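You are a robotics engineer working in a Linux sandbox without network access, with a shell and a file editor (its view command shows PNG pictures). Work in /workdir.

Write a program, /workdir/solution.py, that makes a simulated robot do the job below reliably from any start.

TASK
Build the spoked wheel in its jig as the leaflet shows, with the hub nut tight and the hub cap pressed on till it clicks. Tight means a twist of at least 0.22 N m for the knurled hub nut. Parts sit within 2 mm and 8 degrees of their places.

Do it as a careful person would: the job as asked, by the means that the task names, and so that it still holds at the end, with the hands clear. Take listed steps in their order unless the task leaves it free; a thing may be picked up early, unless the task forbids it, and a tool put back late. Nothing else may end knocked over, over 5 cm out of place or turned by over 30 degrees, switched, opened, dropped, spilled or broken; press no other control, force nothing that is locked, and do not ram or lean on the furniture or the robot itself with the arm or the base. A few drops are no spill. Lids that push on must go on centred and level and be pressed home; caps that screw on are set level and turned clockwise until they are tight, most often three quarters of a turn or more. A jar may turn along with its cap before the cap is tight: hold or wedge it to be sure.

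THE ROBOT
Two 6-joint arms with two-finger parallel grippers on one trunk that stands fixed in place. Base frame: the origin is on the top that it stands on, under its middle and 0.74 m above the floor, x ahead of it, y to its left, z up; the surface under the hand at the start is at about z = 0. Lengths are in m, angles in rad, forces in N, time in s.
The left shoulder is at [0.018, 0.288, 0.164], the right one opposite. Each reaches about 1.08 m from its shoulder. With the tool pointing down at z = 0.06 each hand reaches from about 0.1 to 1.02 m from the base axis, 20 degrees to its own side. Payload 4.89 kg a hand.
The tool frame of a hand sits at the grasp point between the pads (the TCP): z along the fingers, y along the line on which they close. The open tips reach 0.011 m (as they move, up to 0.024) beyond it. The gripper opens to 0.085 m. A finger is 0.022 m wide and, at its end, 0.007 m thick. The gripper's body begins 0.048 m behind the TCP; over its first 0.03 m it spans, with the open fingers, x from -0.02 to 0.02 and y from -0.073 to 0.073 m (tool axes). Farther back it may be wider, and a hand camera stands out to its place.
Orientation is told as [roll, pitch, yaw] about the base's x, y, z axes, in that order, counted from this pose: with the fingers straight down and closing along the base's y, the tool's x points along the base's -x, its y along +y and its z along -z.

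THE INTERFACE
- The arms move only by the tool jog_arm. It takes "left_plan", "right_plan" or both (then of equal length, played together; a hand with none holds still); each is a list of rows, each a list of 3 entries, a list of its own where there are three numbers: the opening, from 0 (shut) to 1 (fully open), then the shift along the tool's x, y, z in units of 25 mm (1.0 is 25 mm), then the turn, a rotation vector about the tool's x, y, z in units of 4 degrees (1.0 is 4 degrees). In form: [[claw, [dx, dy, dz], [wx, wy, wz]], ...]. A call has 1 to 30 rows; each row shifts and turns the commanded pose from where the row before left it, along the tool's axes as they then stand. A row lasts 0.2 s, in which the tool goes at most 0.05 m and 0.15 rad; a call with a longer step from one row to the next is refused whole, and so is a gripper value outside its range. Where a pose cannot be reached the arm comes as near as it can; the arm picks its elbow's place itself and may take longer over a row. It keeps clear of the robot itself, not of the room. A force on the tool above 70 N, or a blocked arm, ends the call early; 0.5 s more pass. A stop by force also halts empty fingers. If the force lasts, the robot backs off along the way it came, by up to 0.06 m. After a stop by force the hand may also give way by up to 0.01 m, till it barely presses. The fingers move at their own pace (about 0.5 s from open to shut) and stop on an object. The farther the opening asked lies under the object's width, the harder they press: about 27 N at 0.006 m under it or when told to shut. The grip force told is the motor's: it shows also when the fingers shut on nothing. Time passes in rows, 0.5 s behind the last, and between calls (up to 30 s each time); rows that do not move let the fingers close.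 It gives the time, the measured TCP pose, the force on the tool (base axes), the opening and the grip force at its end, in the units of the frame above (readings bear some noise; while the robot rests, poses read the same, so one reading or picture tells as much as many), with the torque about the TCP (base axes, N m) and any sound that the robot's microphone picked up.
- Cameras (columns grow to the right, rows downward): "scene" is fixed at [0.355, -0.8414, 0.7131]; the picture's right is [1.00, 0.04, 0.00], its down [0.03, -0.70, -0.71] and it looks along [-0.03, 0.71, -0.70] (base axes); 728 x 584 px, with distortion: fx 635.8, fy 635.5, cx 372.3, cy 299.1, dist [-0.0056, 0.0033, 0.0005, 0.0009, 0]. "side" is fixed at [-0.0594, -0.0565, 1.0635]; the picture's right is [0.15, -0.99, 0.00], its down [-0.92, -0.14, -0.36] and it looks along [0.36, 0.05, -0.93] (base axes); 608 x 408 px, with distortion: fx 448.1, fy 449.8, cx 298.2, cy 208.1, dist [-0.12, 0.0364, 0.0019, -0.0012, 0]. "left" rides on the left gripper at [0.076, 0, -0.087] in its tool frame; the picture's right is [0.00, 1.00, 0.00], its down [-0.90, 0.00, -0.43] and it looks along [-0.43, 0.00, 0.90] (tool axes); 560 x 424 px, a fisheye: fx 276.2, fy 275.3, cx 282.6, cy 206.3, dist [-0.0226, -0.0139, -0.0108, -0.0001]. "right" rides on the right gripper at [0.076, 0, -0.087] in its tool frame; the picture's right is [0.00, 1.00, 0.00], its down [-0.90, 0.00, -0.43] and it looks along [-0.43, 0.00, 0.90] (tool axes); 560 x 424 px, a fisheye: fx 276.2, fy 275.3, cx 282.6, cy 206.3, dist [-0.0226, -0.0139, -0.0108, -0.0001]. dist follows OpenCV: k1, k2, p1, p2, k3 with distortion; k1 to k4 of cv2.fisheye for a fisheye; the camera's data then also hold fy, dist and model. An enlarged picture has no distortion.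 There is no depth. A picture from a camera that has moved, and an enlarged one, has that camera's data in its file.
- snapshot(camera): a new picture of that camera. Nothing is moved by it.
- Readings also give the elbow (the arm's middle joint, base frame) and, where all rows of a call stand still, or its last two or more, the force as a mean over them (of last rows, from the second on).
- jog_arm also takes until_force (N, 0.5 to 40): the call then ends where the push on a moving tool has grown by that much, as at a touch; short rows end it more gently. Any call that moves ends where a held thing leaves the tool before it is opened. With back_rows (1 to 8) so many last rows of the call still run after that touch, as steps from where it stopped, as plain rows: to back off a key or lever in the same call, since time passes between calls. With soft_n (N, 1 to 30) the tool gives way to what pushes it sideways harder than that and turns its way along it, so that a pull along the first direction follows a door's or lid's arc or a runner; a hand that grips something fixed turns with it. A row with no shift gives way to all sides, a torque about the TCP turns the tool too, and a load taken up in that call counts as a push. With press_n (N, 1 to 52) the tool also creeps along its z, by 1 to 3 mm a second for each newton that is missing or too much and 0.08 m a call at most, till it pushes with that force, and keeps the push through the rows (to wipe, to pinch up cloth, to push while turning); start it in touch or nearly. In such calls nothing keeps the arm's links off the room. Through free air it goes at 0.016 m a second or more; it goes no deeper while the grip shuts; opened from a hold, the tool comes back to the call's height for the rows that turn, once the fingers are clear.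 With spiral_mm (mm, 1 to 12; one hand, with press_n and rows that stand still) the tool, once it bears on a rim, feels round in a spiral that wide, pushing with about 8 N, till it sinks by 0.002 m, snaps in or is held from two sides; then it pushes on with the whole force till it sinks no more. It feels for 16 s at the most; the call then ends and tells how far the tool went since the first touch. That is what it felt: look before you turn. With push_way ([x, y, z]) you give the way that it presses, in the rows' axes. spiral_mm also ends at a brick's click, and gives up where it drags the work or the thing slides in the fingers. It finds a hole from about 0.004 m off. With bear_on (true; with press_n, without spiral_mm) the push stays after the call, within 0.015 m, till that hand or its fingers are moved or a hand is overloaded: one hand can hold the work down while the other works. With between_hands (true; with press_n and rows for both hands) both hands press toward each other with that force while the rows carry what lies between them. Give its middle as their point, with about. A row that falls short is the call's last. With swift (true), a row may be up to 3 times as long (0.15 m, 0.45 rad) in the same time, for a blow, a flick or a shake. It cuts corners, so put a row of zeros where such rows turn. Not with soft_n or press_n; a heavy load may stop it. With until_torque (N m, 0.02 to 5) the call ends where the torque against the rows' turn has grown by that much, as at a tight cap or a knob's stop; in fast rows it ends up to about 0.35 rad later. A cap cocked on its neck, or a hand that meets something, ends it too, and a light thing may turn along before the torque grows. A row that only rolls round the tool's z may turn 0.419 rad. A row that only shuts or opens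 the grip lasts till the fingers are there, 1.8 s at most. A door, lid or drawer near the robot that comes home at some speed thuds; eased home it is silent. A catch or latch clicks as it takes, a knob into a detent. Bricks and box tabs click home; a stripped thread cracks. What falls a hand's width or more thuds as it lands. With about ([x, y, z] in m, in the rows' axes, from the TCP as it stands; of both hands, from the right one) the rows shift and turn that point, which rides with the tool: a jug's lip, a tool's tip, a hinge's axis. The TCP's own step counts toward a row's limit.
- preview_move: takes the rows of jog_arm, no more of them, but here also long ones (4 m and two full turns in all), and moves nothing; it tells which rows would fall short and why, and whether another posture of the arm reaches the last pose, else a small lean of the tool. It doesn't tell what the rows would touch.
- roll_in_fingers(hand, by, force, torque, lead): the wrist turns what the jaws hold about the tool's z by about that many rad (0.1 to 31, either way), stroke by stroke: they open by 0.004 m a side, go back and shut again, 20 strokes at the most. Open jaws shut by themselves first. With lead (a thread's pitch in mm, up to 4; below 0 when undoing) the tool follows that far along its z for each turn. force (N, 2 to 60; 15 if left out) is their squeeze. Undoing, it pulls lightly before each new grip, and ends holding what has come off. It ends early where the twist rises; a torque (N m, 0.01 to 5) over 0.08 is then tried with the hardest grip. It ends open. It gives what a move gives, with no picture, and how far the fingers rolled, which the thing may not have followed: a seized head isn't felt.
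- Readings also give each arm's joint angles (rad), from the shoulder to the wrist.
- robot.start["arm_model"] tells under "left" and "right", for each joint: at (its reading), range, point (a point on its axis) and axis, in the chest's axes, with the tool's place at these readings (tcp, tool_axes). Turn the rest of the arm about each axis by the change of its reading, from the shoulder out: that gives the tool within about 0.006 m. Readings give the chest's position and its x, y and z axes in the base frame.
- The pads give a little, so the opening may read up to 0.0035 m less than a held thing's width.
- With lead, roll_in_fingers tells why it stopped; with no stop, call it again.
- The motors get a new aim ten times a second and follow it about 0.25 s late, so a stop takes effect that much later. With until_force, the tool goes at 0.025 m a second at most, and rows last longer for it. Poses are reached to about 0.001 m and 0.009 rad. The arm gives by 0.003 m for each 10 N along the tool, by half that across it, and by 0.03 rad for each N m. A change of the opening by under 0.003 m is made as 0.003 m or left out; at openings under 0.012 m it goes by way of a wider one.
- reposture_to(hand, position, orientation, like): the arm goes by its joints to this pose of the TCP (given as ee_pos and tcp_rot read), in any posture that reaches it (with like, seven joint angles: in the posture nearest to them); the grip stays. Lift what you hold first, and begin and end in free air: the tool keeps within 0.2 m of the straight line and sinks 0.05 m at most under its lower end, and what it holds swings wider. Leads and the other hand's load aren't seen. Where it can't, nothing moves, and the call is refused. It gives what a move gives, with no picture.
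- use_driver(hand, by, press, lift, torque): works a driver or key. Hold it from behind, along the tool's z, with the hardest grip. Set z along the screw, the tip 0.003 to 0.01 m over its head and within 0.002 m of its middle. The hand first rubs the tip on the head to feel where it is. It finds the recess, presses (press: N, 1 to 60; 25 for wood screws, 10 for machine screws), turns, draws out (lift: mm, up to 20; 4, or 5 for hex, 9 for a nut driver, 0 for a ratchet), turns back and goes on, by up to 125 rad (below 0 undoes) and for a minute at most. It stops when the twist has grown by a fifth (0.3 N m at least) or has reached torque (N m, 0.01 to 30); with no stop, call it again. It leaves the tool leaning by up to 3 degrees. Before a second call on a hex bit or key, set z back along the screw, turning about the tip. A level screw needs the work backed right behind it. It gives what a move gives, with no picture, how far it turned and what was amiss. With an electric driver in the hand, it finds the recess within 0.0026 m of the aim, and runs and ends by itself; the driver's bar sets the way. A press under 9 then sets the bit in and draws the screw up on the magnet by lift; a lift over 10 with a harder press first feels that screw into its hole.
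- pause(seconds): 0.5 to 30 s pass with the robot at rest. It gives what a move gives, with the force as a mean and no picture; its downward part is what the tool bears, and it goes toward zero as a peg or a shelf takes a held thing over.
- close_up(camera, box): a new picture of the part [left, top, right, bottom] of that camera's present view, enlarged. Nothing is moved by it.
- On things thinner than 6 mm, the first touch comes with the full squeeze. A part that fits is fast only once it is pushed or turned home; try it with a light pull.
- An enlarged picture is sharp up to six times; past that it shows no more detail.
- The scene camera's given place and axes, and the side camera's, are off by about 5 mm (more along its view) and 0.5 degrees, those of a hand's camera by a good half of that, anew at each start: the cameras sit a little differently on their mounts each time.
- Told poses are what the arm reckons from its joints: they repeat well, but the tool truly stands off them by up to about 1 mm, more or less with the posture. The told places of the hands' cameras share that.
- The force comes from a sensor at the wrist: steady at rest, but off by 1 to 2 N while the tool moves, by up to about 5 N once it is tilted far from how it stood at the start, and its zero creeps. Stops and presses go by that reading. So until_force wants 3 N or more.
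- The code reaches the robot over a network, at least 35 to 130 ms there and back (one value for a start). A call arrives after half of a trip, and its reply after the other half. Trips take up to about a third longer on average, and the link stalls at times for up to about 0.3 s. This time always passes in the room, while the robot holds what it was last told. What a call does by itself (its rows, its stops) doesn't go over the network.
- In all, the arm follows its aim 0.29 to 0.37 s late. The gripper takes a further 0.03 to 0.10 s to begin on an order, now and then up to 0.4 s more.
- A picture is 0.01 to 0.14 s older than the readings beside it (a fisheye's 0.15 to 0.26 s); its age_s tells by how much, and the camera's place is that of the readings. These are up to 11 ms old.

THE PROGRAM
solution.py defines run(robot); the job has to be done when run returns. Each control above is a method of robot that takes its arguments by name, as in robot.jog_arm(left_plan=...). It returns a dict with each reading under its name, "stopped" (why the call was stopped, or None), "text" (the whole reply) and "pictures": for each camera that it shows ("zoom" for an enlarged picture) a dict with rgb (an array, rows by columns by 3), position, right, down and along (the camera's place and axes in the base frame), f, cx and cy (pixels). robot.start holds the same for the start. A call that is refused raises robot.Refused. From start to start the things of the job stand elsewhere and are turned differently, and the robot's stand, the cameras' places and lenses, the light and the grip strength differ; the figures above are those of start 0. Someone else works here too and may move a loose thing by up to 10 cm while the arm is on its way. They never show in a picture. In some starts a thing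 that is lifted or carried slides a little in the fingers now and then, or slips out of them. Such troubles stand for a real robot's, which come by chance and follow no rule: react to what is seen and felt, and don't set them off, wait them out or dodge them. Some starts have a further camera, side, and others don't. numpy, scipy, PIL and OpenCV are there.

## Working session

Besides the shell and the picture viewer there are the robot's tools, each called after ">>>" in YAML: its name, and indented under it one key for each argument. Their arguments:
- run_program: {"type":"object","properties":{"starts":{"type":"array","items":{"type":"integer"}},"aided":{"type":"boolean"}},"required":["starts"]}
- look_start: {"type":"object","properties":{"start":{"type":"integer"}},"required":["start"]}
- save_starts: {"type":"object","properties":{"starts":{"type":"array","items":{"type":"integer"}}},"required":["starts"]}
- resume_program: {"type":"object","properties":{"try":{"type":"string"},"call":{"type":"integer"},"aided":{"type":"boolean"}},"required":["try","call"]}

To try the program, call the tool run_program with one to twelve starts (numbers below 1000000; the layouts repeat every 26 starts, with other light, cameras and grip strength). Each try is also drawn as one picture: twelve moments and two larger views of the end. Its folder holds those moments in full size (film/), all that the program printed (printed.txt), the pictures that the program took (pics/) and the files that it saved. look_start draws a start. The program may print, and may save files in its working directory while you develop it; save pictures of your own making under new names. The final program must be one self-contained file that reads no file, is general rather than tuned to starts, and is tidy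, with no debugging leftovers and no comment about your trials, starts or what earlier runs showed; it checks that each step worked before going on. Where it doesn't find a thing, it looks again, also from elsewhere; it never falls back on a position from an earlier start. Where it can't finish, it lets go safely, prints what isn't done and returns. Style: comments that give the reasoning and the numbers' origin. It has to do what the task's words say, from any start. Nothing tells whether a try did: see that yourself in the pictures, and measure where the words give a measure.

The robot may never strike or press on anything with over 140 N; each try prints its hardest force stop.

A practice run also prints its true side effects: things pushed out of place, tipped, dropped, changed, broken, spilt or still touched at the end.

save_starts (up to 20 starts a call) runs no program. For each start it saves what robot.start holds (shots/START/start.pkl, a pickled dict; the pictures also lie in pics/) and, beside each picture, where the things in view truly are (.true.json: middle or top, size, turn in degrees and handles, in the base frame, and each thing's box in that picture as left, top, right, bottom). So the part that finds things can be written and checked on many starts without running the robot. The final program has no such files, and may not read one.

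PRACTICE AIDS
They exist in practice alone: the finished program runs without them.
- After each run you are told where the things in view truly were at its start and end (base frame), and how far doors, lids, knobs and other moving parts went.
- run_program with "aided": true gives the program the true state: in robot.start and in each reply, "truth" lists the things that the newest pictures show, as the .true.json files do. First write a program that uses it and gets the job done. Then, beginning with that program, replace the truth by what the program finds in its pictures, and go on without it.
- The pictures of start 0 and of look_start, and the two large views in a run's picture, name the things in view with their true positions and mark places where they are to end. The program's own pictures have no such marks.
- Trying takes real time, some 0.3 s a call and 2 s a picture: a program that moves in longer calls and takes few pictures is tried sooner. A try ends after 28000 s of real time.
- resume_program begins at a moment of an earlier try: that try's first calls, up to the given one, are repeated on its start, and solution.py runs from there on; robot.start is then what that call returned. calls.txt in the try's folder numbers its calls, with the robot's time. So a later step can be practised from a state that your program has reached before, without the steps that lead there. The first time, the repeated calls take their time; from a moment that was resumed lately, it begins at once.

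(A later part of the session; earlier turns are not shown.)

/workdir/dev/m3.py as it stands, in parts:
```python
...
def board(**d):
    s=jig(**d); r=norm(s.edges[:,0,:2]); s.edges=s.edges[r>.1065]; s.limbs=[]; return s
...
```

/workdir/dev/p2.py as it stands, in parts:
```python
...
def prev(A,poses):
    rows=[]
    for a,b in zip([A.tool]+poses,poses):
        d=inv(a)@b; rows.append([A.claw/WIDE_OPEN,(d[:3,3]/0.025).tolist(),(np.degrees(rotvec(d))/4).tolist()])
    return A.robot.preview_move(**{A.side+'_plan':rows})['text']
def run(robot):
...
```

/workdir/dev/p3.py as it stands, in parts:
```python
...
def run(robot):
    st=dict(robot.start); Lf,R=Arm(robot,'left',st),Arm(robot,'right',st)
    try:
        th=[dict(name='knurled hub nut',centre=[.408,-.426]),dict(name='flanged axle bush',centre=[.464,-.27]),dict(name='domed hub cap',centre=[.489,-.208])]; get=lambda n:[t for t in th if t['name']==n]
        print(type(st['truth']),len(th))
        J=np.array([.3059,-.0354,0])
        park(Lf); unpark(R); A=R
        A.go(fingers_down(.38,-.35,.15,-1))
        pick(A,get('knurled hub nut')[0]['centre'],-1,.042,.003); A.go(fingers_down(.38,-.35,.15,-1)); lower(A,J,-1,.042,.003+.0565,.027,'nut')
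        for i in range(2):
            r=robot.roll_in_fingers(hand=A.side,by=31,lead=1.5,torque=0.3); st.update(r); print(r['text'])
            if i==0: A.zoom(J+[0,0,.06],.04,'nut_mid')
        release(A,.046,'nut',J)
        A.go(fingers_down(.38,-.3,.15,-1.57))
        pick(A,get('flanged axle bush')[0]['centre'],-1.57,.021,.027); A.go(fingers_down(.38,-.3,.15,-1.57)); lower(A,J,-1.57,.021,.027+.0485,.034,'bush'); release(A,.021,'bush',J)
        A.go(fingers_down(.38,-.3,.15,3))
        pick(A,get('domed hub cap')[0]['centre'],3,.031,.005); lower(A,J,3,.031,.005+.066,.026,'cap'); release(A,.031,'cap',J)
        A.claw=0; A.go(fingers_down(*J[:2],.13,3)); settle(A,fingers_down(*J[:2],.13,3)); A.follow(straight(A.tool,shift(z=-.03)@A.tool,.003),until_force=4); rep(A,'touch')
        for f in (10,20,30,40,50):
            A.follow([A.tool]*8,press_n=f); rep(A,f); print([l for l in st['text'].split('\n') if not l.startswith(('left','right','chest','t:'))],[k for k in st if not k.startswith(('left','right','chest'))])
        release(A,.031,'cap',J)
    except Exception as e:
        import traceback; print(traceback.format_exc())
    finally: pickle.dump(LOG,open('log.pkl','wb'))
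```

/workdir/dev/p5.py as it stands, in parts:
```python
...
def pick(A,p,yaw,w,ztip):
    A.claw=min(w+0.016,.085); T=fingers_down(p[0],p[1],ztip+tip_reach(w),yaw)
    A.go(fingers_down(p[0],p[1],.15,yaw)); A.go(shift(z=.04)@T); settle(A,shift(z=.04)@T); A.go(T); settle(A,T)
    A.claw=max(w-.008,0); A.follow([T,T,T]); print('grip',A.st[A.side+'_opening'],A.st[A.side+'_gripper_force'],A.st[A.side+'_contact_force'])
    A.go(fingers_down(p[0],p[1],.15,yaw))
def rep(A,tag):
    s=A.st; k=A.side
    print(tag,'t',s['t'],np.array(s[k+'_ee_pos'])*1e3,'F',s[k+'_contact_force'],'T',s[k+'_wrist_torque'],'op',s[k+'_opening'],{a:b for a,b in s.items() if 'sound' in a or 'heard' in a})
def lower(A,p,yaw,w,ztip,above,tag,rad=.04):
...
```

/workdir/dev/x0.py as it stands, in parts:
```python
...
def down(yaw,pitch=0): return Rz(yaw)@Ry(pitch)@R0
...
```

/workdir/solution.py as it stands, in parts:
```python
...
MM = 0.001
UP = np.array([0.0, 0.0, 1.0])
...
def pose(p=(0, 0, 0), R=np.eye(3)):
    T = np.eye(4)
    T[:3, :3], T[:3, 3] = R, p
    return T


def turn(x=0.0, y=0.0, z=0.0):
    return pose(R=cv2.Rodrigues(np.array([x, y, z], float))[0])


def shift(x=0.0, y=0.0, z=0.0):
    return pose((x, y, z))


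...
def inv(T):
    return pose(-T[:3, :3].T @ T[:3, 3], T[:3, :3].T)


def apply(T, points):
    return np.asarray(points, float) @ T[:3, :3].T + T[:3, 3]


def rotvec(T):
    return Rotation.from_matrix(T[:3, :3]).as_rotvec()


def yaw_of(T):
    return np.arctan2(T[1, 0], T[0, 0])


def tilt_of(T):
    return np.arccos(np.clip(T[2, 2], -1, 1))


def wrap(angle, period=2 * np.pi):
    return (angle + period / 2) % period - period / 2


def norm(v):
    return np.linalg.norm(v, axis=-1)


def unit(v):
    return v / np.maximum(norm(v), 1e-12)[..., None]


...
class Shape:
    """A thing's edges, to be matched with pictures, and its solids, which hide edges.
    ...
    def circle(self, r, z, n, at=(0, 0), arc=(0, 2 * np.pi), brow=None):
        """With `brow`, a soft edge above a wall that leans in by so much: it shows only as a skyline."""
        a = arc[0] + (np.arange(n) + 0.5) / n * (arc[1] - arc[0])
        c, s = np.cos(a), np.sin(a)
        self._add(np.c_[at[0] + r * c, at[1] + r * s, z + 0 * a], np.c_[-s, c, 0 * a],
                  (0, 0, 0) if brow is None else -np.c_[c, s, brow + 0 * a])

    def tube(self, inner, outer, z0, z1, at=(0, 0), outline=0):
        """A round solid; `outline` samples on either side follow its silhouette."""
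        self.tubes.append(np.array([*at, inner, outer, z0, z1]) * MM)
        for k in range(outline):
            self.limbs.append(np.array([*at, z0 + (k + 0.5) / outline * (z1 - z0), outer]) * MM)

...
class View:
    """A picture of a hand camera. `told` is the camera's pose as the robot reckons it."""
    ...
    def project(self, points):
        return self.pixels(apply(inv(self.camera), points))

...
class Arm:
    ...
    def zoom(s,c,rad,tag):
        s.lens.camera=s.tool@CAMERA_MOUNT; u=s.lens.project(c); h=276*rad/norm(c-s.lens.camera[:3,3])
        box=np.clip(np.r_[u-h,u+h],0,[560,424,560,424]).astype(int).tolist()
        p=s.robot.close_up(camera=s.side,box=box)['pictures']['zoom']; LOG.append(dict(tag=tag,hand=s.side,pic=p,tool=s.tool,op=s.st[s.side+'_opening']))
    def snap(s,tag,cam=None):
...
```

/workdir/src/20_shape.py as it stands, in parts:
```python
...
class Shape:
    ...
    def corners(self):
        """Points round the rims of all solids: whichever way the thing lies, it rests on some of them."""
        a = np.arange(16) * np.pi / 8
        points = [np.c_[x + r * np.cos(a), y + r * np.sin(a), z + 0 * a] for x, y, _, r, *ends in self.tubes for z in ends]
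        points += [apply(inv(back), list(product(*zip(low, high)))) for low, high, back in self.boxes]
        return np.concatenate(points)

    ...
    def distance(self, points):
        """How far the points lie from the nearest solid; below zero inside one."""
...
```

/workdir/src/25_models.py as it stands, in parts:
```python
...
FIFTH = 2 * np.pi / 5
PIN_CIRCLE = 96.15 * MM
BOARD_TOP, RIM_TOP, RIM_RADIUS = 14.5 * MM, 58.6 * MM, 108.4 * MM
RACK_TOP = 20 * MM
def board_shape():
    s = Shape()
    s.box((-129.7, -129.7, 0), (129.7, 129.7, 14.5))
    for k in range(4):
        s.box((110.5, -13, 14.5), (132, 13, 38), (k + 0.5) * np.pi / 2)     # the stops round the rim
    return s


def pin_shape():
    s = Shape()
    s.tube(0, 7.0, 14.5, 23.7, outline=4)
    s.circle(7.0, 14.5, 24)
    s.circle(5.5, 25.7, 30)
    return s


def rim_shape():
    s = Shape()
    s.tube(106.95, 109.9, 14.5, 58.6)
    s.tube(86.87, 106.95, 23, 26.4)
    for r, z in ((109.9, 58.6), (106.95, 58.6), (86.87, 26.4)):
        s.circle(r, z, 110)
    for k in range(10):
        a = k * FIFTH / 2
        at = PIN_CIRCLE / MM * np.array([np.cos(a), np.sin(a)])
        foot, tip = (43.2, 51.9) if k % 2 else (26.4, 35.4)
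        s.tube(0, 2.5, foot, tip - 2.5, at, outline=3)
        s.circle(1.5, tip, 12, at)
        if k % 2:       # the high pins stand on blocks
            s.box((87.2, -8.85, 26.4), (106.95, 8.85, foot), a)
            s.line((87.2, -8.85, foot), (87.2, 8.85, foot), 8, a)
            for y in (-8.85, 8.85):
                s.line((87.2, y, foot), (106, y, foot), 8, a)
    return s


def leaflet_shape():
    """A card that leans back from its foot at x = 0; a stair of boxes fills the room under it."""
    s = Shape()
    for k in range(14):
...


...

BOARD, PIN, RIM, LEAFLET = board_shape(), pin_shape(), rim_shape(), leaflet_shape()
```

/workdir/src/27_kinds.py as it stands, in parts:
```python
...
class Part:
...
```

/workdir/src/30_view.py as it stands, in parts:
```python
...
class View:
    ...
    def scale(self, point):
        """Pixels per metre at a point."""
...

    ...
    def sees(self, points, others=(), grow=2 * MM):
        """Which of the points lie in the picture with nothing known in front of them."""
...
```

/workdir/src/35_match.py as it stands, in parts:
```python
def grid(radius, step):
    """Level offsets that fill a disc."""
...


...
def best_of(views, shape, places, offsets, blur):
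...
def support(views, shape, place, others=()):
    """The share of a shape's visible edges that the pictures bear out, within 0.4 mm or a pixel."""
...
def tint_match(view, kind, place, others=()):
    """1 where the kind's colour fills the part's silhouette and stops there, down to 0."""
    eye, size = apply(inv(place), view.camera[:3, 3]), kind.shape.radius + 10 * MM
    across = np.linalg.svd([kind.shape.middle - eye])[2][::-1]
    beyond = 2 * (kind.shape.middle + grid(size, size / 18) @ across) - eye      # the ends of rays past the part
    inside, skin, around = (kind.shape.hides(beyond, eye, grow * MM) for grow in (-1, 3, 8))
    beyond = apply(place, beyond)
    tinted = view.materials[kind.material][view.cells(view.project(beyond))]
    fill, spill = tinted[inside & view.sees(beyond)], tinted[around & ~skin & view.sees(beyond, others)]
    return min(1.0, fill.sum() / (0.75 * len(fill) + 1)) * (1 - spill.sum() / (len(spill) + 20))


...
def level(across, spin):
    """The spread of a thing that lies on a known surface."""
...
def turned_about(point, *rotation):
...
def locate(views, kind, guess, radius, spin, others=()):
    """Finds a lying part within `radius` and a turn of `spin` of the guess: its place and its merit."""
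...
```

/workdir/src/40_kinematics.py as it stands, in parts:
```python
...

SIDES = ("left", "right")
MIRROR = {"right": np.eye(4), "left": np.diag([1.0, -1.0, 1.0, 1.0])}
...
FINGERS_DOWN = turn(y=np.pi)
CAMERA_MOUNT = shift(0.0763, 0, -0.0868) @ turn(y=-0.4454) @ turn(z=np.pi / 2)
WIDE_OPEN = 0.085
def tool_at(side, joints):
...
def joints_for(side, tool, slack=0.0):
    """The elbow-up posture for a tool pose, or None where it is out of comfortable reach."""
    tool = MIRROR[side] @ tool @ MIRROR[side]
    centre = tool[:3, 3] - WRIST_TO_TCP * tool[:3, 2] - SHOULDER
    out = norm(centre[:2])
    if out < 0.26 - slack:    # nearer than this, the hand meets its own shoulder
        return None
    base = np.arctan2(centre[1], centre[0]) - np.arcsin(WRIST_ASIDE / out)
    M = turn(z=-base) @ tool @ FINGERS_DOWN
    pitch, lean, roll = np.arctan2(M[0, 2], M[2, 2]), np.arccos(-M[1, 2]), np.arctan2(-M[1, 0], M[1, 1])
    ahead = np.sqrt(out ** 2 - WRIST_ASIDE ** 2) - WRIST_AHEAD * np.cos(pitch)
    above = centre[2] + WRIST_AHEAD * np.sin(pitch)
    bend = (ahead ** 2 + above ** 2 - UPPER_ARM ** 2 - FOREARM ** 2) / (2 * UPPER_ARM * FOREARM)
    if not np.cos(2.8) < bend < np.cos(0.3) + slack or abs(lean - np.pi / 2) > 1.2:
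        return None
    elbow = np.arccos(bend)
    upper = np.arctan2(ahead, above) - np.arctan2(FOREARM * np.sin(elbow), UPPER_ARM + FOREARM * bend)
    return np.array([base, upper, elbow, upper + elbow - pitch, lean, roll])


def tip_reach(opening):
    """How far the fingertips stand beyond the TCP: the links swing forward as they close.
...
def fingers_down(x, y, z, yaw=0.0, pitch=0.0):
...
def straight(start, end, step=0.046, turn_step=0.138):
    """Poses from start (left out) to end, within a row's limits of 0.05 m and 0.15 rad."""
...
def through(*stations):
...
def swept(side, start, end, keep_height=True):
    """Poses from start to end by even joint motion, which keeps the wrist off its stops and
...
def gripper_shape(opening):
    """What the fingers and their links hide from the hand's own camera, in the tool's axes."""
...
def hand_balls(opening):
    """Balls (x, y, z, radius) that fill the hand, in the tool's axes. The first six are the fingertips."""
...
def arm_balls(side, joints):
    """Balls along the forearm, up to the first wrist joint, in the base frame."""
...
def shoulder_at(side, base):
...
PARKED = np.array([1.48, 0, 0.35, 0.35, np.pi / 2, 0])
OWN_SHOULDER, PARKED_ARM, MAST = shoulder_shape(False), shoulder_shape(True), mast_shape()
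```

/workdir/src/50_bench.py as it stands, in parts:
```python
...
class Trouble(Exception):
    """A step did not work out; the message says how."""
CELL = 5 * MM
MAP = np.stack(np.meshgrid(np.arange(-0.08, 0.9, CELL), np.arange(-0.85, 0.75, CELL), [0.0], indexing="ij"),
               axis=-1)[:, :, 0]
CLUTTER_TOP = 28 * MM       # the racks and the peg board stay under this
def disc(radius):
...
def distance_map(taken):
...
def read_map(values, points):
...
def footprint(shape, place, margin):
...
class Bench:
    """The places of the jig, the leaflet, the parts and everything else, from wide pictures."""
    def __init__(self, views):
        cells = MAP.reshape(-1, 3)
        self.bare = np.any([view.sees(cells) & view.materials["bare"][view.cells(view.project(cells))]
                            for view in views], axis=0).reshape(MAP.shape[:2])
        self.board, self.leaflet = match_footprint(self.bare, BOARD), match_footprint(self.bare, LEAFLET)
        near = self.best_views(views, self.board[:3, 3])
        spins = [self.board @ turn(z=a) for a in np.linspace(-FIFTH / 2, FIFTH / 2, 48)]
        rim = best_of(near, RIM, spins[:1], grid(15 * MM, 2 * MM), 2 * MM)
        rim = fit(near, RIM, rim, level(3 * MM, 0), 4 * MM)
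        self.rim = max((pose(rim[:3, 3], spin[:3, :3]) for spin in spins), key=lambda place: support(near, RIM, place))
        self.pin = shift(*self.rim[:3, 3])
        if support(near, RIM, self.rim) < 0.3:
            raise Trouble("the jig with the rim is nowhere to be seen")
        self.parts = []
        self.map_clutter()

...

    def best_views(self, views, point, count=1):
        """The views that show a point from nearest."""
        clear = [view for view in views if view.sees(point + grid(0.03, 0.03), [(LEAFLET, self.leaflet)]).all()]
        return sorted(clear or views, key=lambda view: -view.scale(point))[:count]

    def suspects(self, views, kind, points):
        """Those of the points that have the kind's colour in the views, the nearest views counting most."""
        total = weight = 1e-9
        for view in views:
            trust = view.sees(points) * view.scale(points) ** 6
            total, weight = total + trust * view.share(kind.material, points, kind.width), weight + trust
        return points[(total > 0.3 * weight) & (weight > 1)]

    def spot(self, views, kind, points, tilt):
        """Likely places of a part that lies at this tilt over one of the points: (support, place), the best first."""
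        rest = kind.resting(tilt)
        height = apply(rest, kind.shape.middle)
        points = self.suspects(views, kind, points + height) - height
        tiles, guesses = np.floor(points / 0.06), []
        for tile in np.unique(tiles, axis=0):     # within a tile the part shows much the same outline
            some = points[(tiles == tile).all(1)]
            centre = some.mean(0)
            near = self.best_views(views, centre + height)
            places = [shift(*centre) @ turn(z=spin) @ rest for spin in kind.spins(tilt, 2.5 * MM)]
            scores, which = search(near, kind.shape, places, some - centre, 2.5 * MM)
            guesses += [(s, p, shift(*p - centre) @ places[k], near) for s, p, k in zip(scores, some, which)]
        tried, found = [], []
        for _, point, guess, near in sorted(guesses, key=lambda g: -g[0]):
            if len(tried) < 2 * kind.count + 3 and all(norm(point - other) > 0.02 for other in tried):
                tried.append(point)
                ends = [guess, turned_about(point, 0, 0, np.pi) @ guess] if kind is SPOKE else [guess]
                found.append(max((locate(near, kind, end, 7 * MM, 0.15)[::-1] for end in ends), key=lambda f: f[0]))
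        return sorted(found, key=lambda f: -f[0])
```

```bash
cd /workdir && python3 - <<'E'
s=open('src/35_match.py').read()
s=s.replace("return min(1.0, fill.sum() / (0.75 * len(fill) + 1)) * (1 - spill.sum() / (len(spill) + 20))",
"""# Shade takes the tint from part of a thing, and turns some of its surroundings grey.
    return min(1.0, fill.sum() / (0.75 * len(fill) + 1)) * min(1.0, 1.15 - spill.sum() / (len(spill) + 20))""")
open('src/35_match.py','w').write(s)
s=open('src/25_models.py').read()
s=s.replace("def rim_shape():","def rim_shape(samples):").replace("s.circle(r, z, 110)","s.circle(r, z, samples)")
s=s.replace("BOARD, PIN, RIM, LEAFLET = board_shape(), pin_shape(), rim_shape(), leaflet_shape()","BOARD, PIN, LEAFLET = board_shape(), pin_shape(), leaflet_shape()\nRIM, RIM_PINS = rim_shape(110), rim_shape(0)")
open('src/25_models.py','w').write(s)
s=open('src/40_kinematics.py').read()
s=s.replace("or abs(lean - np.pi / 2) > 1.2:","or abs(lean - np.pi / 2) > 1.2 or abs(roll) > 2.9 + slack:")
open('src/40_kinematics.py','w').write(s)
s=open('src/50_bench.py').read()
a=s.index("        near = self.best_views(views, self.board[:3, 3])"); b=s.index("    def best_views")
s=s[:a]+'''        self.rim = self.pin = self.board
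        self.parts = []
        self.leads = {kind: [] for kind in KINDS}   # (merit, place) of what may be a part of that kind
        self.ruled_out = []                         # (kind, point) where a close look found none
        self.map_clutter()

    def things(self, but=None):
        return ([(BOARD, self.board), (RIM, self.rim), (PIN, self.pin), (LEAFLET, self.leaflet), (MAST, np.eye(4))]
                + [(part.kind.shape, part.place) for part in self.parts if part is not but])

    def loose(self, kind):
        return [part for part in self.parts if part.kind is kind and not part.built]

    def map_clutter(self):
        """Whatever covers the table and has no model: tall where it is wide, like a wall, else low."""
        for part in self.parts:
            if part.foot < 2 * MM:
                self.bare |= footprint(part.kind.shape, part.place, 12 * MM)
        self.covered = footprint(BOARD, self.board, 12 * MM) | footprint(LEAFLET, self.leaflet, 12 * MM)
        unknown = ~self.bare & ~self.covered
        unknown &= (MAP[..., 0] > 0.06) & ((MAP[..., 0] > 0.15) | (np.abs(MAP[..., 1]) < 0.33))    # the robot's feet
        self.to_low, self.to_tall = (distance_map(cv2.morphologyEx(np.uint8(unknown), cv2.MORPH_OPEN, disc(r)) > 0)
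                                     for r in (CELL, 0.065))

    def gaps(self, balls, but=None, more=(), clutter=True):
        """How far each ball (x, y, z, radius) is from the nearest thing, up to 0.06 m."""
        centres, radii = balls[:, :3], balls[:, 3]
        gaps = np.minimum(read_map(self.to_tall, centres) - radii, 0.06)
        if clutter:
            over = np.maximum(centres[:, 2] - CLUTTER_TOP, 0)
            gaps = np.minimum(gaps, np.hypot(read_map(self.to_low, centres), over) - radii)
        for shape, place in (*self.things(but), *more):
            local = apply(inv(place), centres)
            near = norm(local - np.clip(local, shape.corners.min(0), shape.corners.max(0))) - radii < gaps
            gaps[near] = np.minimum(gaps[near], shape.distance(local[near]) - radii[near])
        return gaps

    def room(self, side, tools, opening, but=None, load=np.zeros((0, 3)), more=(), clutter=True):
        """The least gap round the hand, its load and the forearm at each tool pose; -1 where it is out of reach."""
        room = np.full(len(tools), -1.0)
        postures = {k: joints for k, tool in enumerate(tools) if (joints := joints_for(side, tool, 0.02)) is not None}
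        if not postures:
            return room
        hand = np.vstack([hand_balls(opening), np.c_[load, 0 * load[:, 0]]])
        balls = np.array([np.vstack([np.c_[apply(tools[k], hand[:, :3]), hand[:, 3]], arm_balls(side, joints)])
                          for k, joints in postures.items()])
        own = np.concatenate([apply(inv(shoulder_at(side, joints[0])), some[:, :3])
                              for joints, some in zip(postures.values(), balls)])
        parked = (PARKED_ARM, shoulder_at(OTHER[side], PARKED[0]))
        gaps = np.minimum(self.gaps(balls.reshape(-1, 4), but, (parked, *more), clutter),
                          OWN_SHOULDER.distance(own) - balls[..., 3].ravel()).reshape(balls.shape[:2])
        # The bulky parts are known less well than the fingers, so they get 8 mm more; only fingers may near the table.
        bulky = balls[..., 3] > 18 * MM
        room[list(postures)] = np.where(bulky, np.minimum(gaps, balls[..., 2] - balls[..., 3]) - 8 * MM, gaps).min(1)
        return room

'''+s[b:]
a=s.index("    def best_views"); b=s.index("    def suspects")
s=s[:a]+'''    def best_view(self, views, point):
        clear = [view for view in views if view.sees(point + grid(0.03, 0.03), [(LEAFLET, self.leaflet)]).all()]
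        return max(clear or views, key=lambda view: view.scale(point))

'''+s[b:]
s=s.replace("near = self.best_views(views, centre + height)","near = [self.best_view(views, centre + height)]").replace("(support, place), the best first","(merit, place)").replace("        return sorted(found, key=lambda f: -f[0])\n","        return found\n")
s=s.replace("locate(near, kind, end, 7 * MM, 0.15)","locate(near, kind, end, 7 * MM, 0.15, self.things())")
s=s.rstrip()+'''

    def missing(self, kind):
        return kind.count - sum(part.kind is kind for part in self.parts)

    def is_new(self, kind, point):
        return (all(norm((part.middle - point)[:2]) > max(12 * MM, part.kind.width / 2) for part in self.parts)
                and all(norm((there - point)[:2]) > 12 * MM for other, there in self.ruled_out if other is kind))

    def adopt(self, kind, least):
        """Takes the best leads, down to this merit, for the parts of a kind that are still missing."""
        leads = self.leads[kind]
        leads.sort(key=lambda lead: lead[0])
        while self.missing(kind) and leads and leads[-1][0] > least:
            part = Part(kind, leads.pop()[1])
            if self.is_new(kind, part.middle):
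                self.parts.append(part)

    def find_missing(self, views, centre, radius):
        """Searches wide pictures for all that is missing: first where and how it is laid out, then otherwise."""
        region = (self.to_tall > 0) & ~footprint(LEAFLET, self.leaflet, 0) & (norm((MAP - centre)[..., :2]) < radius)
        on_board = footprint(BOARD, self.board, 0)
        floors = [MAP[region & ~on_board], MAP[region & on_board] + BOARD_TOP * UP,
                  MAP[region & (self.to_low < 15 * MM)] + RACK_TOP * UP]
        for kind in KINDS:
            for floor, tilt in product(floors[::-1] if kind is SPOKE else floors, np.radians(kind.tilts)):
                if self.missing(kind) and len(floor):
                    self.leads[kind] += self.spot(views, kind, floor, tilt)
                    self.adopt(kind, 0.3)
        self.map_clutter()


'''
open('src/50_bench.py','w').write(s)
s=open('src/40_kinematics.py').read()
s=s.replace('SIDES = ("left", "right")','OTHER = {"left": "right", "right": "left"}')
open('src/40_kinematics.py','w').write(s)
E
cat > src/60_arm.py <<'E'
# --------------------------------------------------------------------------
# One arm with its gripper and its camera
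# --------------------------------------------------------------------------

class Lost(Trouble):
    """The part is no longer in the fingers, or no longer where it was seen."""

    def __init__(self, part, why):
        super().__init__(f"the {part.kind.name} {why}")
        self.part = part


class Arm:
    def __init__(self, robot, side, readings):
        self.robot, self.side, self.readings = robot, side, readings    # both arms share the readings
        self.claw = WIDE_OPEN               # the opening asked for
        self.part = self.hold = None        # what it holds, and that part's pose in the tool's axes
        self.mount_error, self.calibrated, self.parked = np.eye(4), False, False
        self.lens = robot.snapshot(camera=side)["pictures"][side]
        # With the hand open, these two patches of the picture always show its grey links.
        grey = np.concatenate([self.lens["rgb"][315:345, 60:130], self.lens["rgb"][315:345, 435:505]]).reshape(-1, 3)
        self.white = np.median(grey / np.maximum(grey.mean(1, keepdims=True), 1), axis=0)

    def read(self, name):
        return np.array(self.readings[f"{self.side}_{name}"], float)

    @property
    def tool(self):
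        return pose(self.read("ee_pos"), Rotation.from_euler("xyz", self.read("tcp_rot")).as_matrix()) @ FINGERS_DOWN

    @property
    def joints(self):
        return np.delete(self.read("joint angles"), 2)

    def plan(self, poses):
        steps = [inv(a) @ b for a, b in zip([self.tool, *poses], poses)]
        return {f"{self.side}_plan": [[float(self.claw / WIDE_OPEN), (step[:3, 3] / (25 * MM)).tolist(),
                                       (np.degrees(rotvec(step)) / 4).tolist()] for step in steps]}

    def can_follow(self, poses):
        """Asks the robot, which knows its own body best."""
        some = poses[::-1][::1 + len(poses) // 31][::-1]
        try:
            return "fall short" not in self.robot.preview_move(**self.plan(some))["text"]
        except self.robot.Refused:
            return False

    def follow(self, poses, **options):
        """Plays the poses as rows and returns why the robot stopped early, if it did."""
        for first in range(0, len(poses), 30):
            self.readings["heard"] = None
            self.readings.update(self.robot.jog_arm(**self.plan(poses[first:first + 30]), **options))
            if self.part:
                self.part.place = self.tool @ self.hold
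                if self.read("opening") < self.claw + 2 * MM:       # nothing keeps the fingers apart
                    part, self.part = self.part, None
                    raise Lost(part, "slipped out of the fingers")
            if self.readings["stopped"]:
                return self.readings["stopped"]
        return None

    def move(self, poses):
        """A move through free air. The arm lags behind its aim, so a still row ends it."""
        stopped = self.follow([*poses, poses[-1]])
        if stopped:
            raise Trouble(f"the {self.side} arm was stopped: {stopped}")

    def settle(self, target):
        """Brings the tool onto a pose as nearly as its aims, in steps of 1 mm and 0.009 rad, allow."""
        for _ in range(4):
            if np.abs(self.tool - target)[:3, 3].max() < 0.6 * MM and norm(rotvec(inv(self.tool) @ target)) < 0.008:
                return
            self.move(straight(self.tool, target))
        if norm((self.tool - target)[:3, 3]) > 2.5 * MM:
            raise Trouble(f"the {self.side} arm falls short of its aim")

    def touch(self, target, force=6):
        """Goes slowly toward a pose, and stops at the first touch."""
        return self.follow([*straight(self.tool, target, 3 * MM), target], until_force=force)

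    def grip(self, opening):
        self.claw = np.clip(opening, 0, WIDE_OPEN)
        self.follow([self.tool] * 3)

    def let_go(self):
        """Opens by 5 mm a side, which clears the part and stays off its neighbours."""
        self.part = None
        self.grip(self.read("opening") + 10 * MM)

    def by_joints(self, *postures):
        stations = [self.tool]
        for a, b in zip([self.joints, *postures], postures):
            stations += [tool_at(self.side, q) for q in np.linspace(a, b, 2 + int(np.abs(b - a).max() / 0.07))[1:]]
        self.move(through(*stations))

    @property
    def ready(self):
        """High over its own side of the bench, clear of the leaflet and of the other arm."""
        return fingers_down(0.38, 0.28 if self.side == "left" else -0.28, 0.38)

    def park(self):
        """From the ready pose; it folds first and swings inward after, to pass the mast."""
        self.by_joints(PARKED * (0.3, 1, 1, 1, 1, 1), PARKED)
        self.parked = True

    def unpark(self):
        if self.parked:
            self.by_joints(PARKED * (0.3, 1, 1, 1, 1, 1), joints_for(self.side, self.ready))
            self.parked = False

    def view(self, picture):
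        # A picture tells the hand's orientation with more digits than the readings do.
        axes = Rotation.from_matrix(np.c_[picture["right"], picture["down"], picture["along"]]).as_matrix()
        tool = pose(self.read("ee_pos"), axes @ CAMERA_MOUNT[:3, :3].T)
        hand = [(gripper_shape(self.read("opening")), tool)]
        return View(picture, tool @ CAMERA_MOUNT, self.mount_error, self.white, hand)

    def snapshot(self):
        self.follow([self.tool])    # a picture is up to 0.26 s old, so the arm has to have been at rest
        return self.view(self.robot.snapshot(camera=self.side)["pictures"][self.side])

    def close_up(self, point, radius):
        """An enlarged picture of what lies within `radius` of a point."""
        wide = View(self.lens, self.tool @ CAMERA_MOUNT, self.mount_error)
        size, half = np.array(wide.rgb.shape[1::-1]), max(radius * wide.scale(point), 30)
        middle = np.clip(wide.project(point), 10, size - 10)
        box = np.clip([middle - half, middle + half], 0, size).astype(int).ravel().tolist()
        return self.view(self.robot.close_up(camera=self.side, box=box)["pictures"]["zoom"])


E
cat > src/70_grasp.py <<'E'
# --------------------------------------------------------------------------
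# Choosing how to take a part
# --------------------------------------------------------------------------

CRUISE = 0.145          # a TCP height at which even the hub, held, passes over the built wheel
STAND_OFF = 0.10        # from so far behind its grasp the hand takes a last look at a part
PLAY = 16 * MM          # the fingers come down this much wider than the part
SQUEEZE = 8 * MM        # asked this far under the part's width, the fingers press their hardest
LEANS = (-0.8, -0.65, -0.45, -0.25, 0.25, 0.45, 0.65, 0.8, 0.95, 1.1)   # past these, camera or wrist meet the table


@dataclass(eq=False)
class Grasp:
    side: str
    tool: np.ndarray
    set_down: float     # the hand's lean for setting the part down to take it anew; None: it can go straight in
    cost: float


def pad_offset(kind, heights):
    """Where on the pads the grip point comes to lie, as the tool's shift from it.

    `heights` lists (lean, height of the grip point over the surface) for taking and for setting down.
    A leaning fingertip dips one corner, which has to stay 1.5 mm over the surface in both.
    """
    aside, depth = np.meshgrid(np.arange(-6, 7) * MM, np.arange(kind.depth, -2.1 * MM, -0.5 * MM))
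    fits = np.all([height - depth * np.cos(lean) + aside * np.sin(lean) - 11 * MM * abs(np.sin(lean)) > 1.49 * MM
                   for lean, height in heights], axis=0)
    if not fits.any():
        return None
    best = np.argmax(np.where(fits, depth - 0.2 * np.abs(aside), -1))
    return shift(aside.flat[best], 0, depth.flat[best] - tip_reach(kind.width))


def ways_to_hold(part):
    """Yields (tool pose, lean for setting down or None, cost). The jaws always close level, across the part."""
    kind, axis = part.kind, part.place[:3, 2]
    if kind is SPOKE or abs(axis[2]) < 0.99:
        along = part.place[:3, 0] if kind is SPOKE else axis
        yaws = np.arctan2(along[1], along[0]) + np.array([0, np.pi])
    else:
        yaws = np.arange(24) * np.pi / 12
    # A spoke that doesn't lie on the table or the jig's board is borne at its ends, with room under its middle.
    floor = part.foot - (6 * MM if kind is SPOKE and part.foot > BOARD_TOP + 3 * MM else 0)
    rests = [(sign * tilt, kind.resting(tilt)) for tilt in np.radians(sorted(kind.tilts)) for sign in (1, -1)]
    for (rank, grip), yaw in product(enumerate(np.array(kind.grips) * MM), yaws):
        point = apply(part.place, grip)
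        tilt = np.arctan2(axis @ (np.cos(yaw), np.sin(yaw), 0), axis[2])
        ways = [(tilt, None, [], 0)] if abs(tilt) < 0.8 else []
        for lean in LEANS:
            for rest, resting in rests:       # the most upright way of lying that the wrist can turn it to
                after = wrap(lean + rest - tilt)
                if LEANS[0] - 0.01 < after < LEANS[-1] + 0.01 and abs(rest) < max(abs(tilt) - 0.5, 0.1):
                    ways.append((lean, after, [(after, apply(resting, grip)[2])], 4 + 2 * abs(rest) + abs(after - 0.1)))
                    break
        for lean, after, heights, cost in ways:
            offset = pad_offset(kind, [(lean, point[2] - floor), *heights])
            if offset is not None:
                yield fingers_down(*point, yaw, lean) @ offset, after, cost + abs(lean) + 0.5 * rank


def grasps_of(bench, part, arm):
    """All grasps with room for the hand, the best first: upright, roomy, and with the arm that is at work."""
    ways, grasps = list(ways_to_hold(part)), []
    for side in OTHER:
        tools = [tool @ shift(z=-back) for tool, _, _ in ways for back in (0, 0.03, STAND_OFF)]
        rooms = bench.room(side, tools, part.kind.width + PLAY, part, clutter=part.foot < BOARD_TOP / 2)
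        for (tool, after, cost), room in zip(ways, rooms.reshape(-1, 3).min(1)):
            joints = joints_for(side, tool)
            if room > 0.5 * MM and joints is not None and joints_for(side, tool @ shift(z=-STAND_OFF)) is not None:
                travel = 0.1 * abs(joints[5] - arm.joints[5]) if side == arm.side else 1.0
                cramped = 2 * max(0, 1 - room / (12 * MM)) ** 2 + 0.5 * (1 - room / 0.06)
                grasps.append(Grasp(side, tool, after, cost + travel + cramped + 0.03 * joints[5] ** 2))
    return sorted(grasps, key=lambda grasp: grasp.cost)


E
cat > src/80_job.py <<'E'
# --------------------------------------------------------------------------
# The job
# --------------------------------------------------------------------------

@dataclass(eq=False)
class Step:
    name: str
    kind: Kind
    guide: Kind     # the part that centres it; None for the jig's pin
    height: float   # of its foot when it is set on, in mm, from the parts' sizes
    spin: float = 0.0     # from a low pin of the rim


# In the leaflet's order.
STEPS = [Step("hub", HUB, None, 14.5),
         *(Step(f"lower spoke {k + 1}", SPOKE, HUB, 26.5, k * FIFTH) for k in range(5)),
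         Step("ring", RING, HUB, 31.0, FIFTH / 2),
         *(Step(f"upper spoke {k + 1}", SPOKE, RING, 43.2, (k + 0.5) * FIFTH) for k in range(5)),
         Step("cover", COVER, HUB, 47.5), Step("nut", NUT, HUB, 61.3),
         Step("bush", BUSH, HUB, 48.5), Step("cap", CAP, BUSH, 70.5)]

# From these places of the right hand (mirrored for the left) its camera sees all of the mat.
STATIONS = ((0.5, -0.33), (0.33, -0.4), (0.13, -0.15), (0.19, 0.2), (0.46, 0.2))
NUT_TWIST = 0.35        # N m; 0.22 is asked for, the rest allows for the wrist sensor's error


def raised(tool, height):
    return shift(z=max(height - tool[2, 3], 0)) @ tool


class Job:
    def __init__(self, robot):
        readings = dict(robot.start)
        self.robot, self.arms = robot, {side: Arm(robot, side, readings) for side in OTHER}
        self.arm = self.arms["right"]       # the arm at work; the other one is parked
        self.bench = None
        self.to_do = list(STEPS)

    # ---- getting about

    def room(self, arm, tools):
        load = apply(arm.hold, arm.part.kind.shape.corners[::3]) if arm.part else np.zeros((0, 3))
        return self.bench.room(arm.side, tools, max(arm.claw, arm.read("opening")), arm.part, load)

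    def route(self, arm, target):
        """The lowest way up, across and down to a pose that keeps 15 mm off everything; None if there is none."""
        for height, detour in product((CRUISE, 0.22, 0.3, 0.38), ((), [(0.3, 0.0)], [arm.ready[:2, 3] * 1.2])):
            stations = [raised(arm.tool, height), *(fingers_down(*p, height) for p in detour), raised(target, height)]
            legs = [swept(arm.side, a, b) for a, b in zip(stations, stations[1:])]
            if None in legs:
                continue
            poses = sum(legs, [])
            poses = straight(arm.tool, stations[0]) * int(arm.tool[2, 3] < height - 2 * MM) + poses
            poses += straight(stations[-1], target) * int(target[2, 3] < height)
            room = self.room(arm, [arm.tool, *poses])
            if room.min() > min(15 * MM, room[0] - 2 * MM, room[-1] - 2 * MM) and arm.can_follow(poses):
                return poses
        return None

    def go(self, *targets, arm=None):
        """Goes to the first of the poses that there is a way to, and returns it."""
        arm = arm or self.arm
        for target in targets:
            poses = self.route(arm, target)
            if poses:
                arm.move([*poses, target])
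                if norm((arm.tool - target)[:3, 3]) > 3 * MM:
                    arm.settle(target)
                return target
        raise Trouble(f"the {arm.side} hand has no way to where it is needed")

    def easiest(self, arm, tools):
        """Those of the poses that have room, the one with the least roll of the wrist first."""
        free = [(tool, joints_for(arm.side, tool)) for tool, room in zip(tools, self.room(arm, tools)) if room > 0]
        rolls = [(tool, abs(joints[5] - arm.joints[5]) + abs(joints[5]) ** 2 / 4) for tool, joints in free
                 if joints is not None]
        return [tool for tool, _ in sorted(rolls, key=lambda pair: pair[1])]

    def use(self, side):
        if side != self.arm.side:
            self.go(self.arm.ready)
            self.arm.park()
            self.arm = self.arms[side]
            self.arm.unpark()
        if not self.arm.calibrated:
            self.calibrate()

    # ---- looking

    def over_wheel(self, tool, height=CRUISE):
        """The pose, turned like `tool`, from which the camera sees the hub past the fingers and what they hold."""
        return pose([*(self.bench.rim[:2, 3] - 0.035 * unit(tool[:2, 0])), height], tool[:3, :3])

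    def calibrate(self):
        """Finds how the camera truly sits on its hand: seen from three sides, the rim has to be in one place."""
        arm, bench, views, rims = self.arm, self.bench, [], []
        facing = (joints_for(arm.side, fingers_down(*bench.rim[:2, 3], CRUISE))[0]) * MIRROR[arm.side][1, 1]
        around = np.concatenate([grid(15 * MM, 1.5 * MM) + z * MM * UP for z in range(-8, 9, 2)])
        for spin, height in ((-1.6, CRUISE), (0, 0.24), (1.6, CRUISE)):
            self.go(self.over_wheel(fingers_down(0, 0, 0, facing + spin), height))
            views.append(arm.close_up(bench.rim[:3, 3] + 0.04 * UP, 0.13))
            rim = best_of(views[-1:], RIM, [bench.rim], around, 1.5 * MM)
            rim = fit(views[-1:], RIM, rim, np.array([3, 3, 3, 5, 5, 0]) * MM, 2 * MM)
            if not rims:
                rim = best_of(views, RIM_PINS, [rim @ turn(z=a) for a in np.linspace(-FIFTH / 2, FIFTH / 2, 73)],
                              grid(0, 1), 1.5 * MM)
                bench.rim = shift(*rim[:2, 3]) @ turn(z=yaw_of(rim))
            rims.append(rim[:3, 3])
        # First the camera's shift alone, from where each picture puts the rim; then everything, from the edges.
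        terms = np.concatenate([np.c_[np.eye(3)[:, :2], -view.camera[:3, :3]] for view in views])
        x, y, *offset = np.linalg.lstsq(terms, np.concatenate(rims), rcond=None)[0]
        for view in views:
            view.camera = view.camera @ shift(*offset)
        rim = fit(views, RIM, pose((x, y, 0), bench.rim[:3, :3]), level(3 * MM, 0.02),
                  mount_spread=np.array([3, 3, 3, 6, 6, 6]) * MM)
        if support(views, RIM, rim) < 0.45:
            raise Trouble("the jig with the rim is not where it seemed to be")
        arm.mount_error, arm.calibrated = inv(views[0].told) @ views[0].camera, True
        bench.rim = bench.pin = rim
        bench.board = pose(rim[:3, 3], bench.board[:3, :3])

    def survey(self, offset=(0, 0)):
        """Pictures of the whole bench from above the leaflet's top, and a search in them for what is missing."""
        arm, views = self.arm, []
        arm.claw = WIDE_OPEN
        if self.bench:
            self.go(arm.ready)
        for station in STATIONS:
            target = fingers_down(*apply(MIRROR[arm.side], (*np.add(station, offset), 0.35)))
            arm.by_joints(joints_for(arm.side, target, slack=0.02))
            views.append(arm.snapshot())
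        self.bench = self.bench or Bench(views)
        self.use(arm.side)
        for view in views:
            view.camera = view.told @ arm.mount_error
        self.bench.find_missing(views, self.bench.rim[:3, 3], 0.65)

    def look_round(self, point):
        """Searches the surroundings of a point, where a part went missing, from two sides."""
        self.arm.claw, views = WIDE_OPEN, []
        for dy in (-0.06, 0.06):
            tools = [fingers_down(x, y, 0.3) for x, y, _ in point + (0.04, dy, 0) + sorted(grid(0.3, 0.05), key=norm)]
            self.go(*[tool for tool, room in zip(tools, self.room(self.arm, tools)) if room > 15 * MM][:12])
            views.append(self.arm.snapshot())
        self.bench.find_missing(views, point, 0.3)

    def find(self, kind):
        """The loose parts of a kind. If none is known, it looks again, from other places and with the other hand."""
        for offset, side in (((0.03, 0.03), "right"), ((0, 0), "left")):
            self.bench.adopt(kind, 0.3)
            if not self.bench.loose(kind):
                self.use(side)
                self.survey(offset)
                self.bench.adopt(kind, 0.15)
        if not self.bench.loose(kind):
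            raise Trouble(f"no {kind.name} is to be seen")
        return self.bench.loose(kind)

    def look_at(self, part):
        """Measures a loose part from close by, and makes sure that it is what it seemed from afar."""
        bench, kind = self.bench, part.kind
        views, others = [self.arm.close_up(part.middle, kind.shape.radius + 20 * MM)], bench.things(part)
        place, best = locate(views, kind, part.place, 15 * MM, 0.25 if kind is SPOKE else FIFTH / 2, others)
        for rival in {HUB: (RING,), RING: (HUB, COVER)}.get(kind, ()):
            guess = shift(*part.middle[:2], part.foot) @ rival.resting(0)
            there, score = locate(views, rival, guess, 20 * MM, FIFTH / 2, others)
            if best < 0.7 and score > best + 0.1 and bench.loose(rival):
                bench.loose(rival)[0].place, best = there, 0
        if best < 0.35:
            bench.ruled_out.append((kind, part.middle))
            raise Lost(part, "is not where it was seen")
        part.place = place

    def look_in_hand(self):
        """Measures how the part lies in the fingers. It may have slid along the pads or swung between them."""
        arm, kind = self.arm, self.arm.part.kind
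        views = [arm.close_up(arm.part.middle, kind.shape.radius + 14 * MM)]
        tool = views[0].hand[0][1]
        held, tips = tool @ arm.hold, apply(tool, (0, 0, tip_reach(kind.width) - kind.depth))
        place = best_of(views, kind.shape, [held], np.linspace(-4, 4, 9)[:, None] * MM * tool[:3, 0], 0.7 * MM)
        place = fit(views, kind.shape, place, np.array([2, 0.5, 0.3, 4, 6, 50]) * MM, 1.5 * MM, axes=tool)
        swung = [turned_about(tips, *tool[:3, 1] * a) @ held for a in np.linspace(-0.42, 0.42, 15)]
        slid = best_of(views, kind.shape, swung, grid(14 * MM, MM) @ tool[:3, [0, 2, 1]].T, 0.8 * MM)
        slid = fit(views, kind.shape, slid, np.array([2, 0.5, 2, 20, 150, 50]) * MM, 1.5 * MM, axes=tool)
        if support(views, kind.shape, slid) > support(views, kind.shape, place) + 0.08:
            place = slid
        arm.hold, arm.part.place = inv(tool) @ place, place

    def look_at_wheel(self, step):
        """Measures the rim and the step's guide with the hand turned as it will be, so the arm's errors cancel."""
        arm, bench = self.arm, self.bench
        if step.kind.period:
            views = [arm.close_up(bench.rim[:3, 3] + 0.04 * UP, 0.12)]
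            bench.rim = fit(views, RIM, bench.rim, level(2 * MM, 0.03), 2 * MM, bench.things())
        if step.guide is None:
            views = [arm.close_up(apply(bench.pin, PIN.middle), 0.03)]
            bench.pin = fit(views, PIN, bench.rim, level(MM, 0), 2 * MM, bench.things())
        else:
            guide = self.guide(step)
            views = [arm.close_up(guide.middle, 0.045)]
            guide.place, _ = locate(views, guide.kind, guide.place, 2.5 * MM, 0.1 * (step.kind is SPOKE), bench.things(guide))

    def guide(self, step):
        return next(part for part in self.bench.parts if part.kind is step.guide)

    def seats(self, step):
        """The poses, all alike, in which the step's part sits right."""
        rim = self.bench.rim @ turn(z=step.spin)
        guide = self.guide(step).place if step.guide else self.bench.pin
        if step.kind is SPOKE:      # from its pin to the middle of its slot, 20 mm out from the hub's axis
            pin = apply(rim, (PIN_CIRCLE, 0, 0))
            slot = yaw_of(rim) + wrap(yaw_of(guide) - yaw_of(rim), FIFTH)
            x, y = pin[:2] - guide[:2, 3] - 20 * MM * np.array([np.cos(slot), np.sin(slot)])
            return [shift(*pin[:2], step.height * MM) @ turn(z=np.arctan2(y, x))]
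        return [shift(*guide[:2, 3], step.height * MM) @ turn(z=yaw_of(rim) + spin)
                for spin in np.arange(0, 6.2, step.kind.period or np.pi / 8)]

    # ---- handling

    def choose(self, part, step):
        """Those grasps of a part from which it can be set in or set down, the best first."""
        def fits(grasp):
            tools = [seat @ inv(part.place) @ grasp.tool for seat in self.seats(step)]
            return any(all(joints_for(grasp.side, at, -0.03) is not None for at in (tool, self.over_wheel(tool)))
                       for tool in tools)

        return [grasp for grasp in grasps_of(self.bench, part, self.arm)[:60] if grasp.set_down is not None or fits(grasp)]

    def approach(self, part, step):
        """Brings a hand to stand off from the part, open, and returns its grasp."""
        grasps = self.choose(part, step)
        while grasps:
            grasp = min(grasps, key=lambda g: g.cost + (g.side != self.arm.side) * (g is not grasps[0]))
            grasps.remove(grasp)
            self.use(grasp.side)
            self.arm.claw = part.kind.width + PLAY
            behind = grasp.tool @ shift(z=-STAND_OFF)
            if norm((self.arm.tool - behind)[:3, 3]) < 20 * MM and norm(rotvec(inv(self.arm.tool) @ behind)) < 0.3:
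                poses = straight(self.arm.tool, behind)
            else:
                poses = self.route(self.arm, behind)
            if poses and self.arm.can_follow(poses + straight(behind, grasp.tool)):
                return grasp, poses
        raise Trouble(f"no hand can get at the {part.kind.name}")

    def take(self, part, step):
        for look in range(4):
            grasp, poses = self.approach(part, step)
            if look and len(poses) < 4:     # it was measured from nearly this very posture
                break
            self.arm.move([*poses, poses[-1]])
            self.look_at(part)
        else:
            raise Trouble(f"the {part.kind.name} doesn't stay where it was seen")
        arm, kind = self.arm, part.kind
        proud = apply(inv(grasp.tool) @ part.place, kind.shape.corners)[:, 2].min()
        near = grasp.tool @ shift(z=max(proud - tip_reach(kind.width) - 6 * MM, -STAND_OFF))
        arm.settle(near)
        if arm.touch(grasp.tool) and norm((arm.tool - grasp.tool)[:3, 3]) > 2 * MM:
            arm.move(straight(arm.tool, poses[-1]))
            raise Trouble(f"the fingers met something on their way to the {kind.name}")
        arm.grip(kind.width - SQUEEZE)
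        if abs(arm.read("opening") - kind.width) > 2.5 * MM:
            arm.grip(kind.width + PLAY)
            arm.move(straight(arm.tool, poses[-1]))
            raise Trouble(f"the fingers did not close on the {kind.name}")
        arm.part, arm.hold = part, inv(grasp.tool) @ part.place
        lifted = shift(z=0.04) @ arm.tool
        arm.move(through(arm.tool, lifted, lifted @ shift(z=-0.06)))
        return grasp

    def set_down(self, lean):
        """Sets the held part on the nearest free patch of the mat where the hand can take it from above."""
        arm, bench, part = self.arm, self.bench, self.arm.part
        spots = MAP[::5, ::5][(bench.bare & (MAP[..., 0] > 0.1) & (np.abs(MAP[..., 1]) < 0.46))[::5, ::5]]
        cramped = 0.06 - bench.gaps(np.c_[spots, np.full(len(spots), part.kind.shape.radius)], part)
        for spot in spots[np.argsort(norm(spots - part.middle) + norm(spots - bench.rim[:3, 3]) + 25 * cramped)][:150]:
            tools = []
            for yaw in np.arange(12) * np.pi / 6:
                tool = fingers_down(0, 0, 0, yaw, lean)
                there = Part(part.kind, tool @ arm.hold)
                tools.append(shift(*(spot - there.middle)[:2], 15 * MM - there.foot) @ tool)
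            if joints_for(arm.side, fingers_down(*spot[:2], 0.03), -0.04) is None:
                continue
            for tool in self.easiest(arm, tools)[:3]:
                if self.room(arm, [tool, tool @ shift(z=-STAND_OFF)]).min() > 12 * MM and self.route(arm, tool):
                    self.go(tool)
                    arm.touch(shift(z=-30 * MM) @ tool, force=4)
                    arm.let_go()
                    part.place = self.lying(part)
                    arm.move(straight(arm.tool, arm.tool @ shift(z=-STAND_OFF)))
                    return
        raise Trouble(f"there is no free place for the {part.kind.name}")

    @staticmethod
    def lying(part):
        """The pose in which a part comes to rest on the table, once let go just over it."""
        kind, axis = part.kind, part.place[:3, 2]
        tilt = min(np.radians(kind.tilts), key=lambda t: abs(t - tilt_of(part.place)))
        yaw = np.arctan2(axis[1], axis[0]) if np.sin(tilt) > 0.1 else yaw_of(part.place)
        return shift(*part.middle[:2]) @ turn(z=yaw) @ kind.resting(tilt)

    def fetch(self, step):
        """Ends with a part for the step held upright in an upright hand."""
        parts = self.find(step.kind)
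        part = min(parts, key=lambda p: min((g.cost for g in self.choose(p, step)), default=99)) if parts[1:] else parts[0]
        for _ in range(4):
            grasp = self.take(part, step)
            if grasp.set_down is None:
                return part
            self.set_down(grasp.set_down)
        raise Trouble(f"the {part.kind.name} can't be brought upright")

    def set_in(self, step):
        """Lowers the held part into its seat, and ends with it bearing there, still held."""
        arm, kind = self.arm, step.kind
        for _ in range(3):
            self.go(*self.easiest(arm, [self.over_wheel(seat @ inv(arm.hold)) for seat in self.seats(step)]))
            self.look_in_hand()
            self.look_at_wheel(step)
            target = min((seat @ inv(arm.hold) for seat in self.seats(step)),
                         key=lambda tool: norm(rotvec(inv(arm.tool) @ tool)))
            above = shift(z=kind.entry + 5 * MM) @ target
            arm.move(through(arm.tool, raised(above, CRUISE - 0.02), above))
            arm.settle(above)
            arm.touch(shift(z=-3 * MM) @ target)
            for _ in range(2):
                if arm.tool[2, 3] - target[2, 3] > 1.8 * MM:     # it bears on an edge: feel for the hole
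                    arm.follow([arm.tool] * 5, press_n=10, spiral_mm=3, push_way=(-arm.tool[2, :3]).tolist())
            if arm.tool[2, 3] - target[2, 3] < 1.8 * MM:
                return
            arm.settle(raised(arm.tool, CRUISE))
        raise Trouble(f"the {kind.name} won't go into its seat")

    def check_seat(self, part, step, height):
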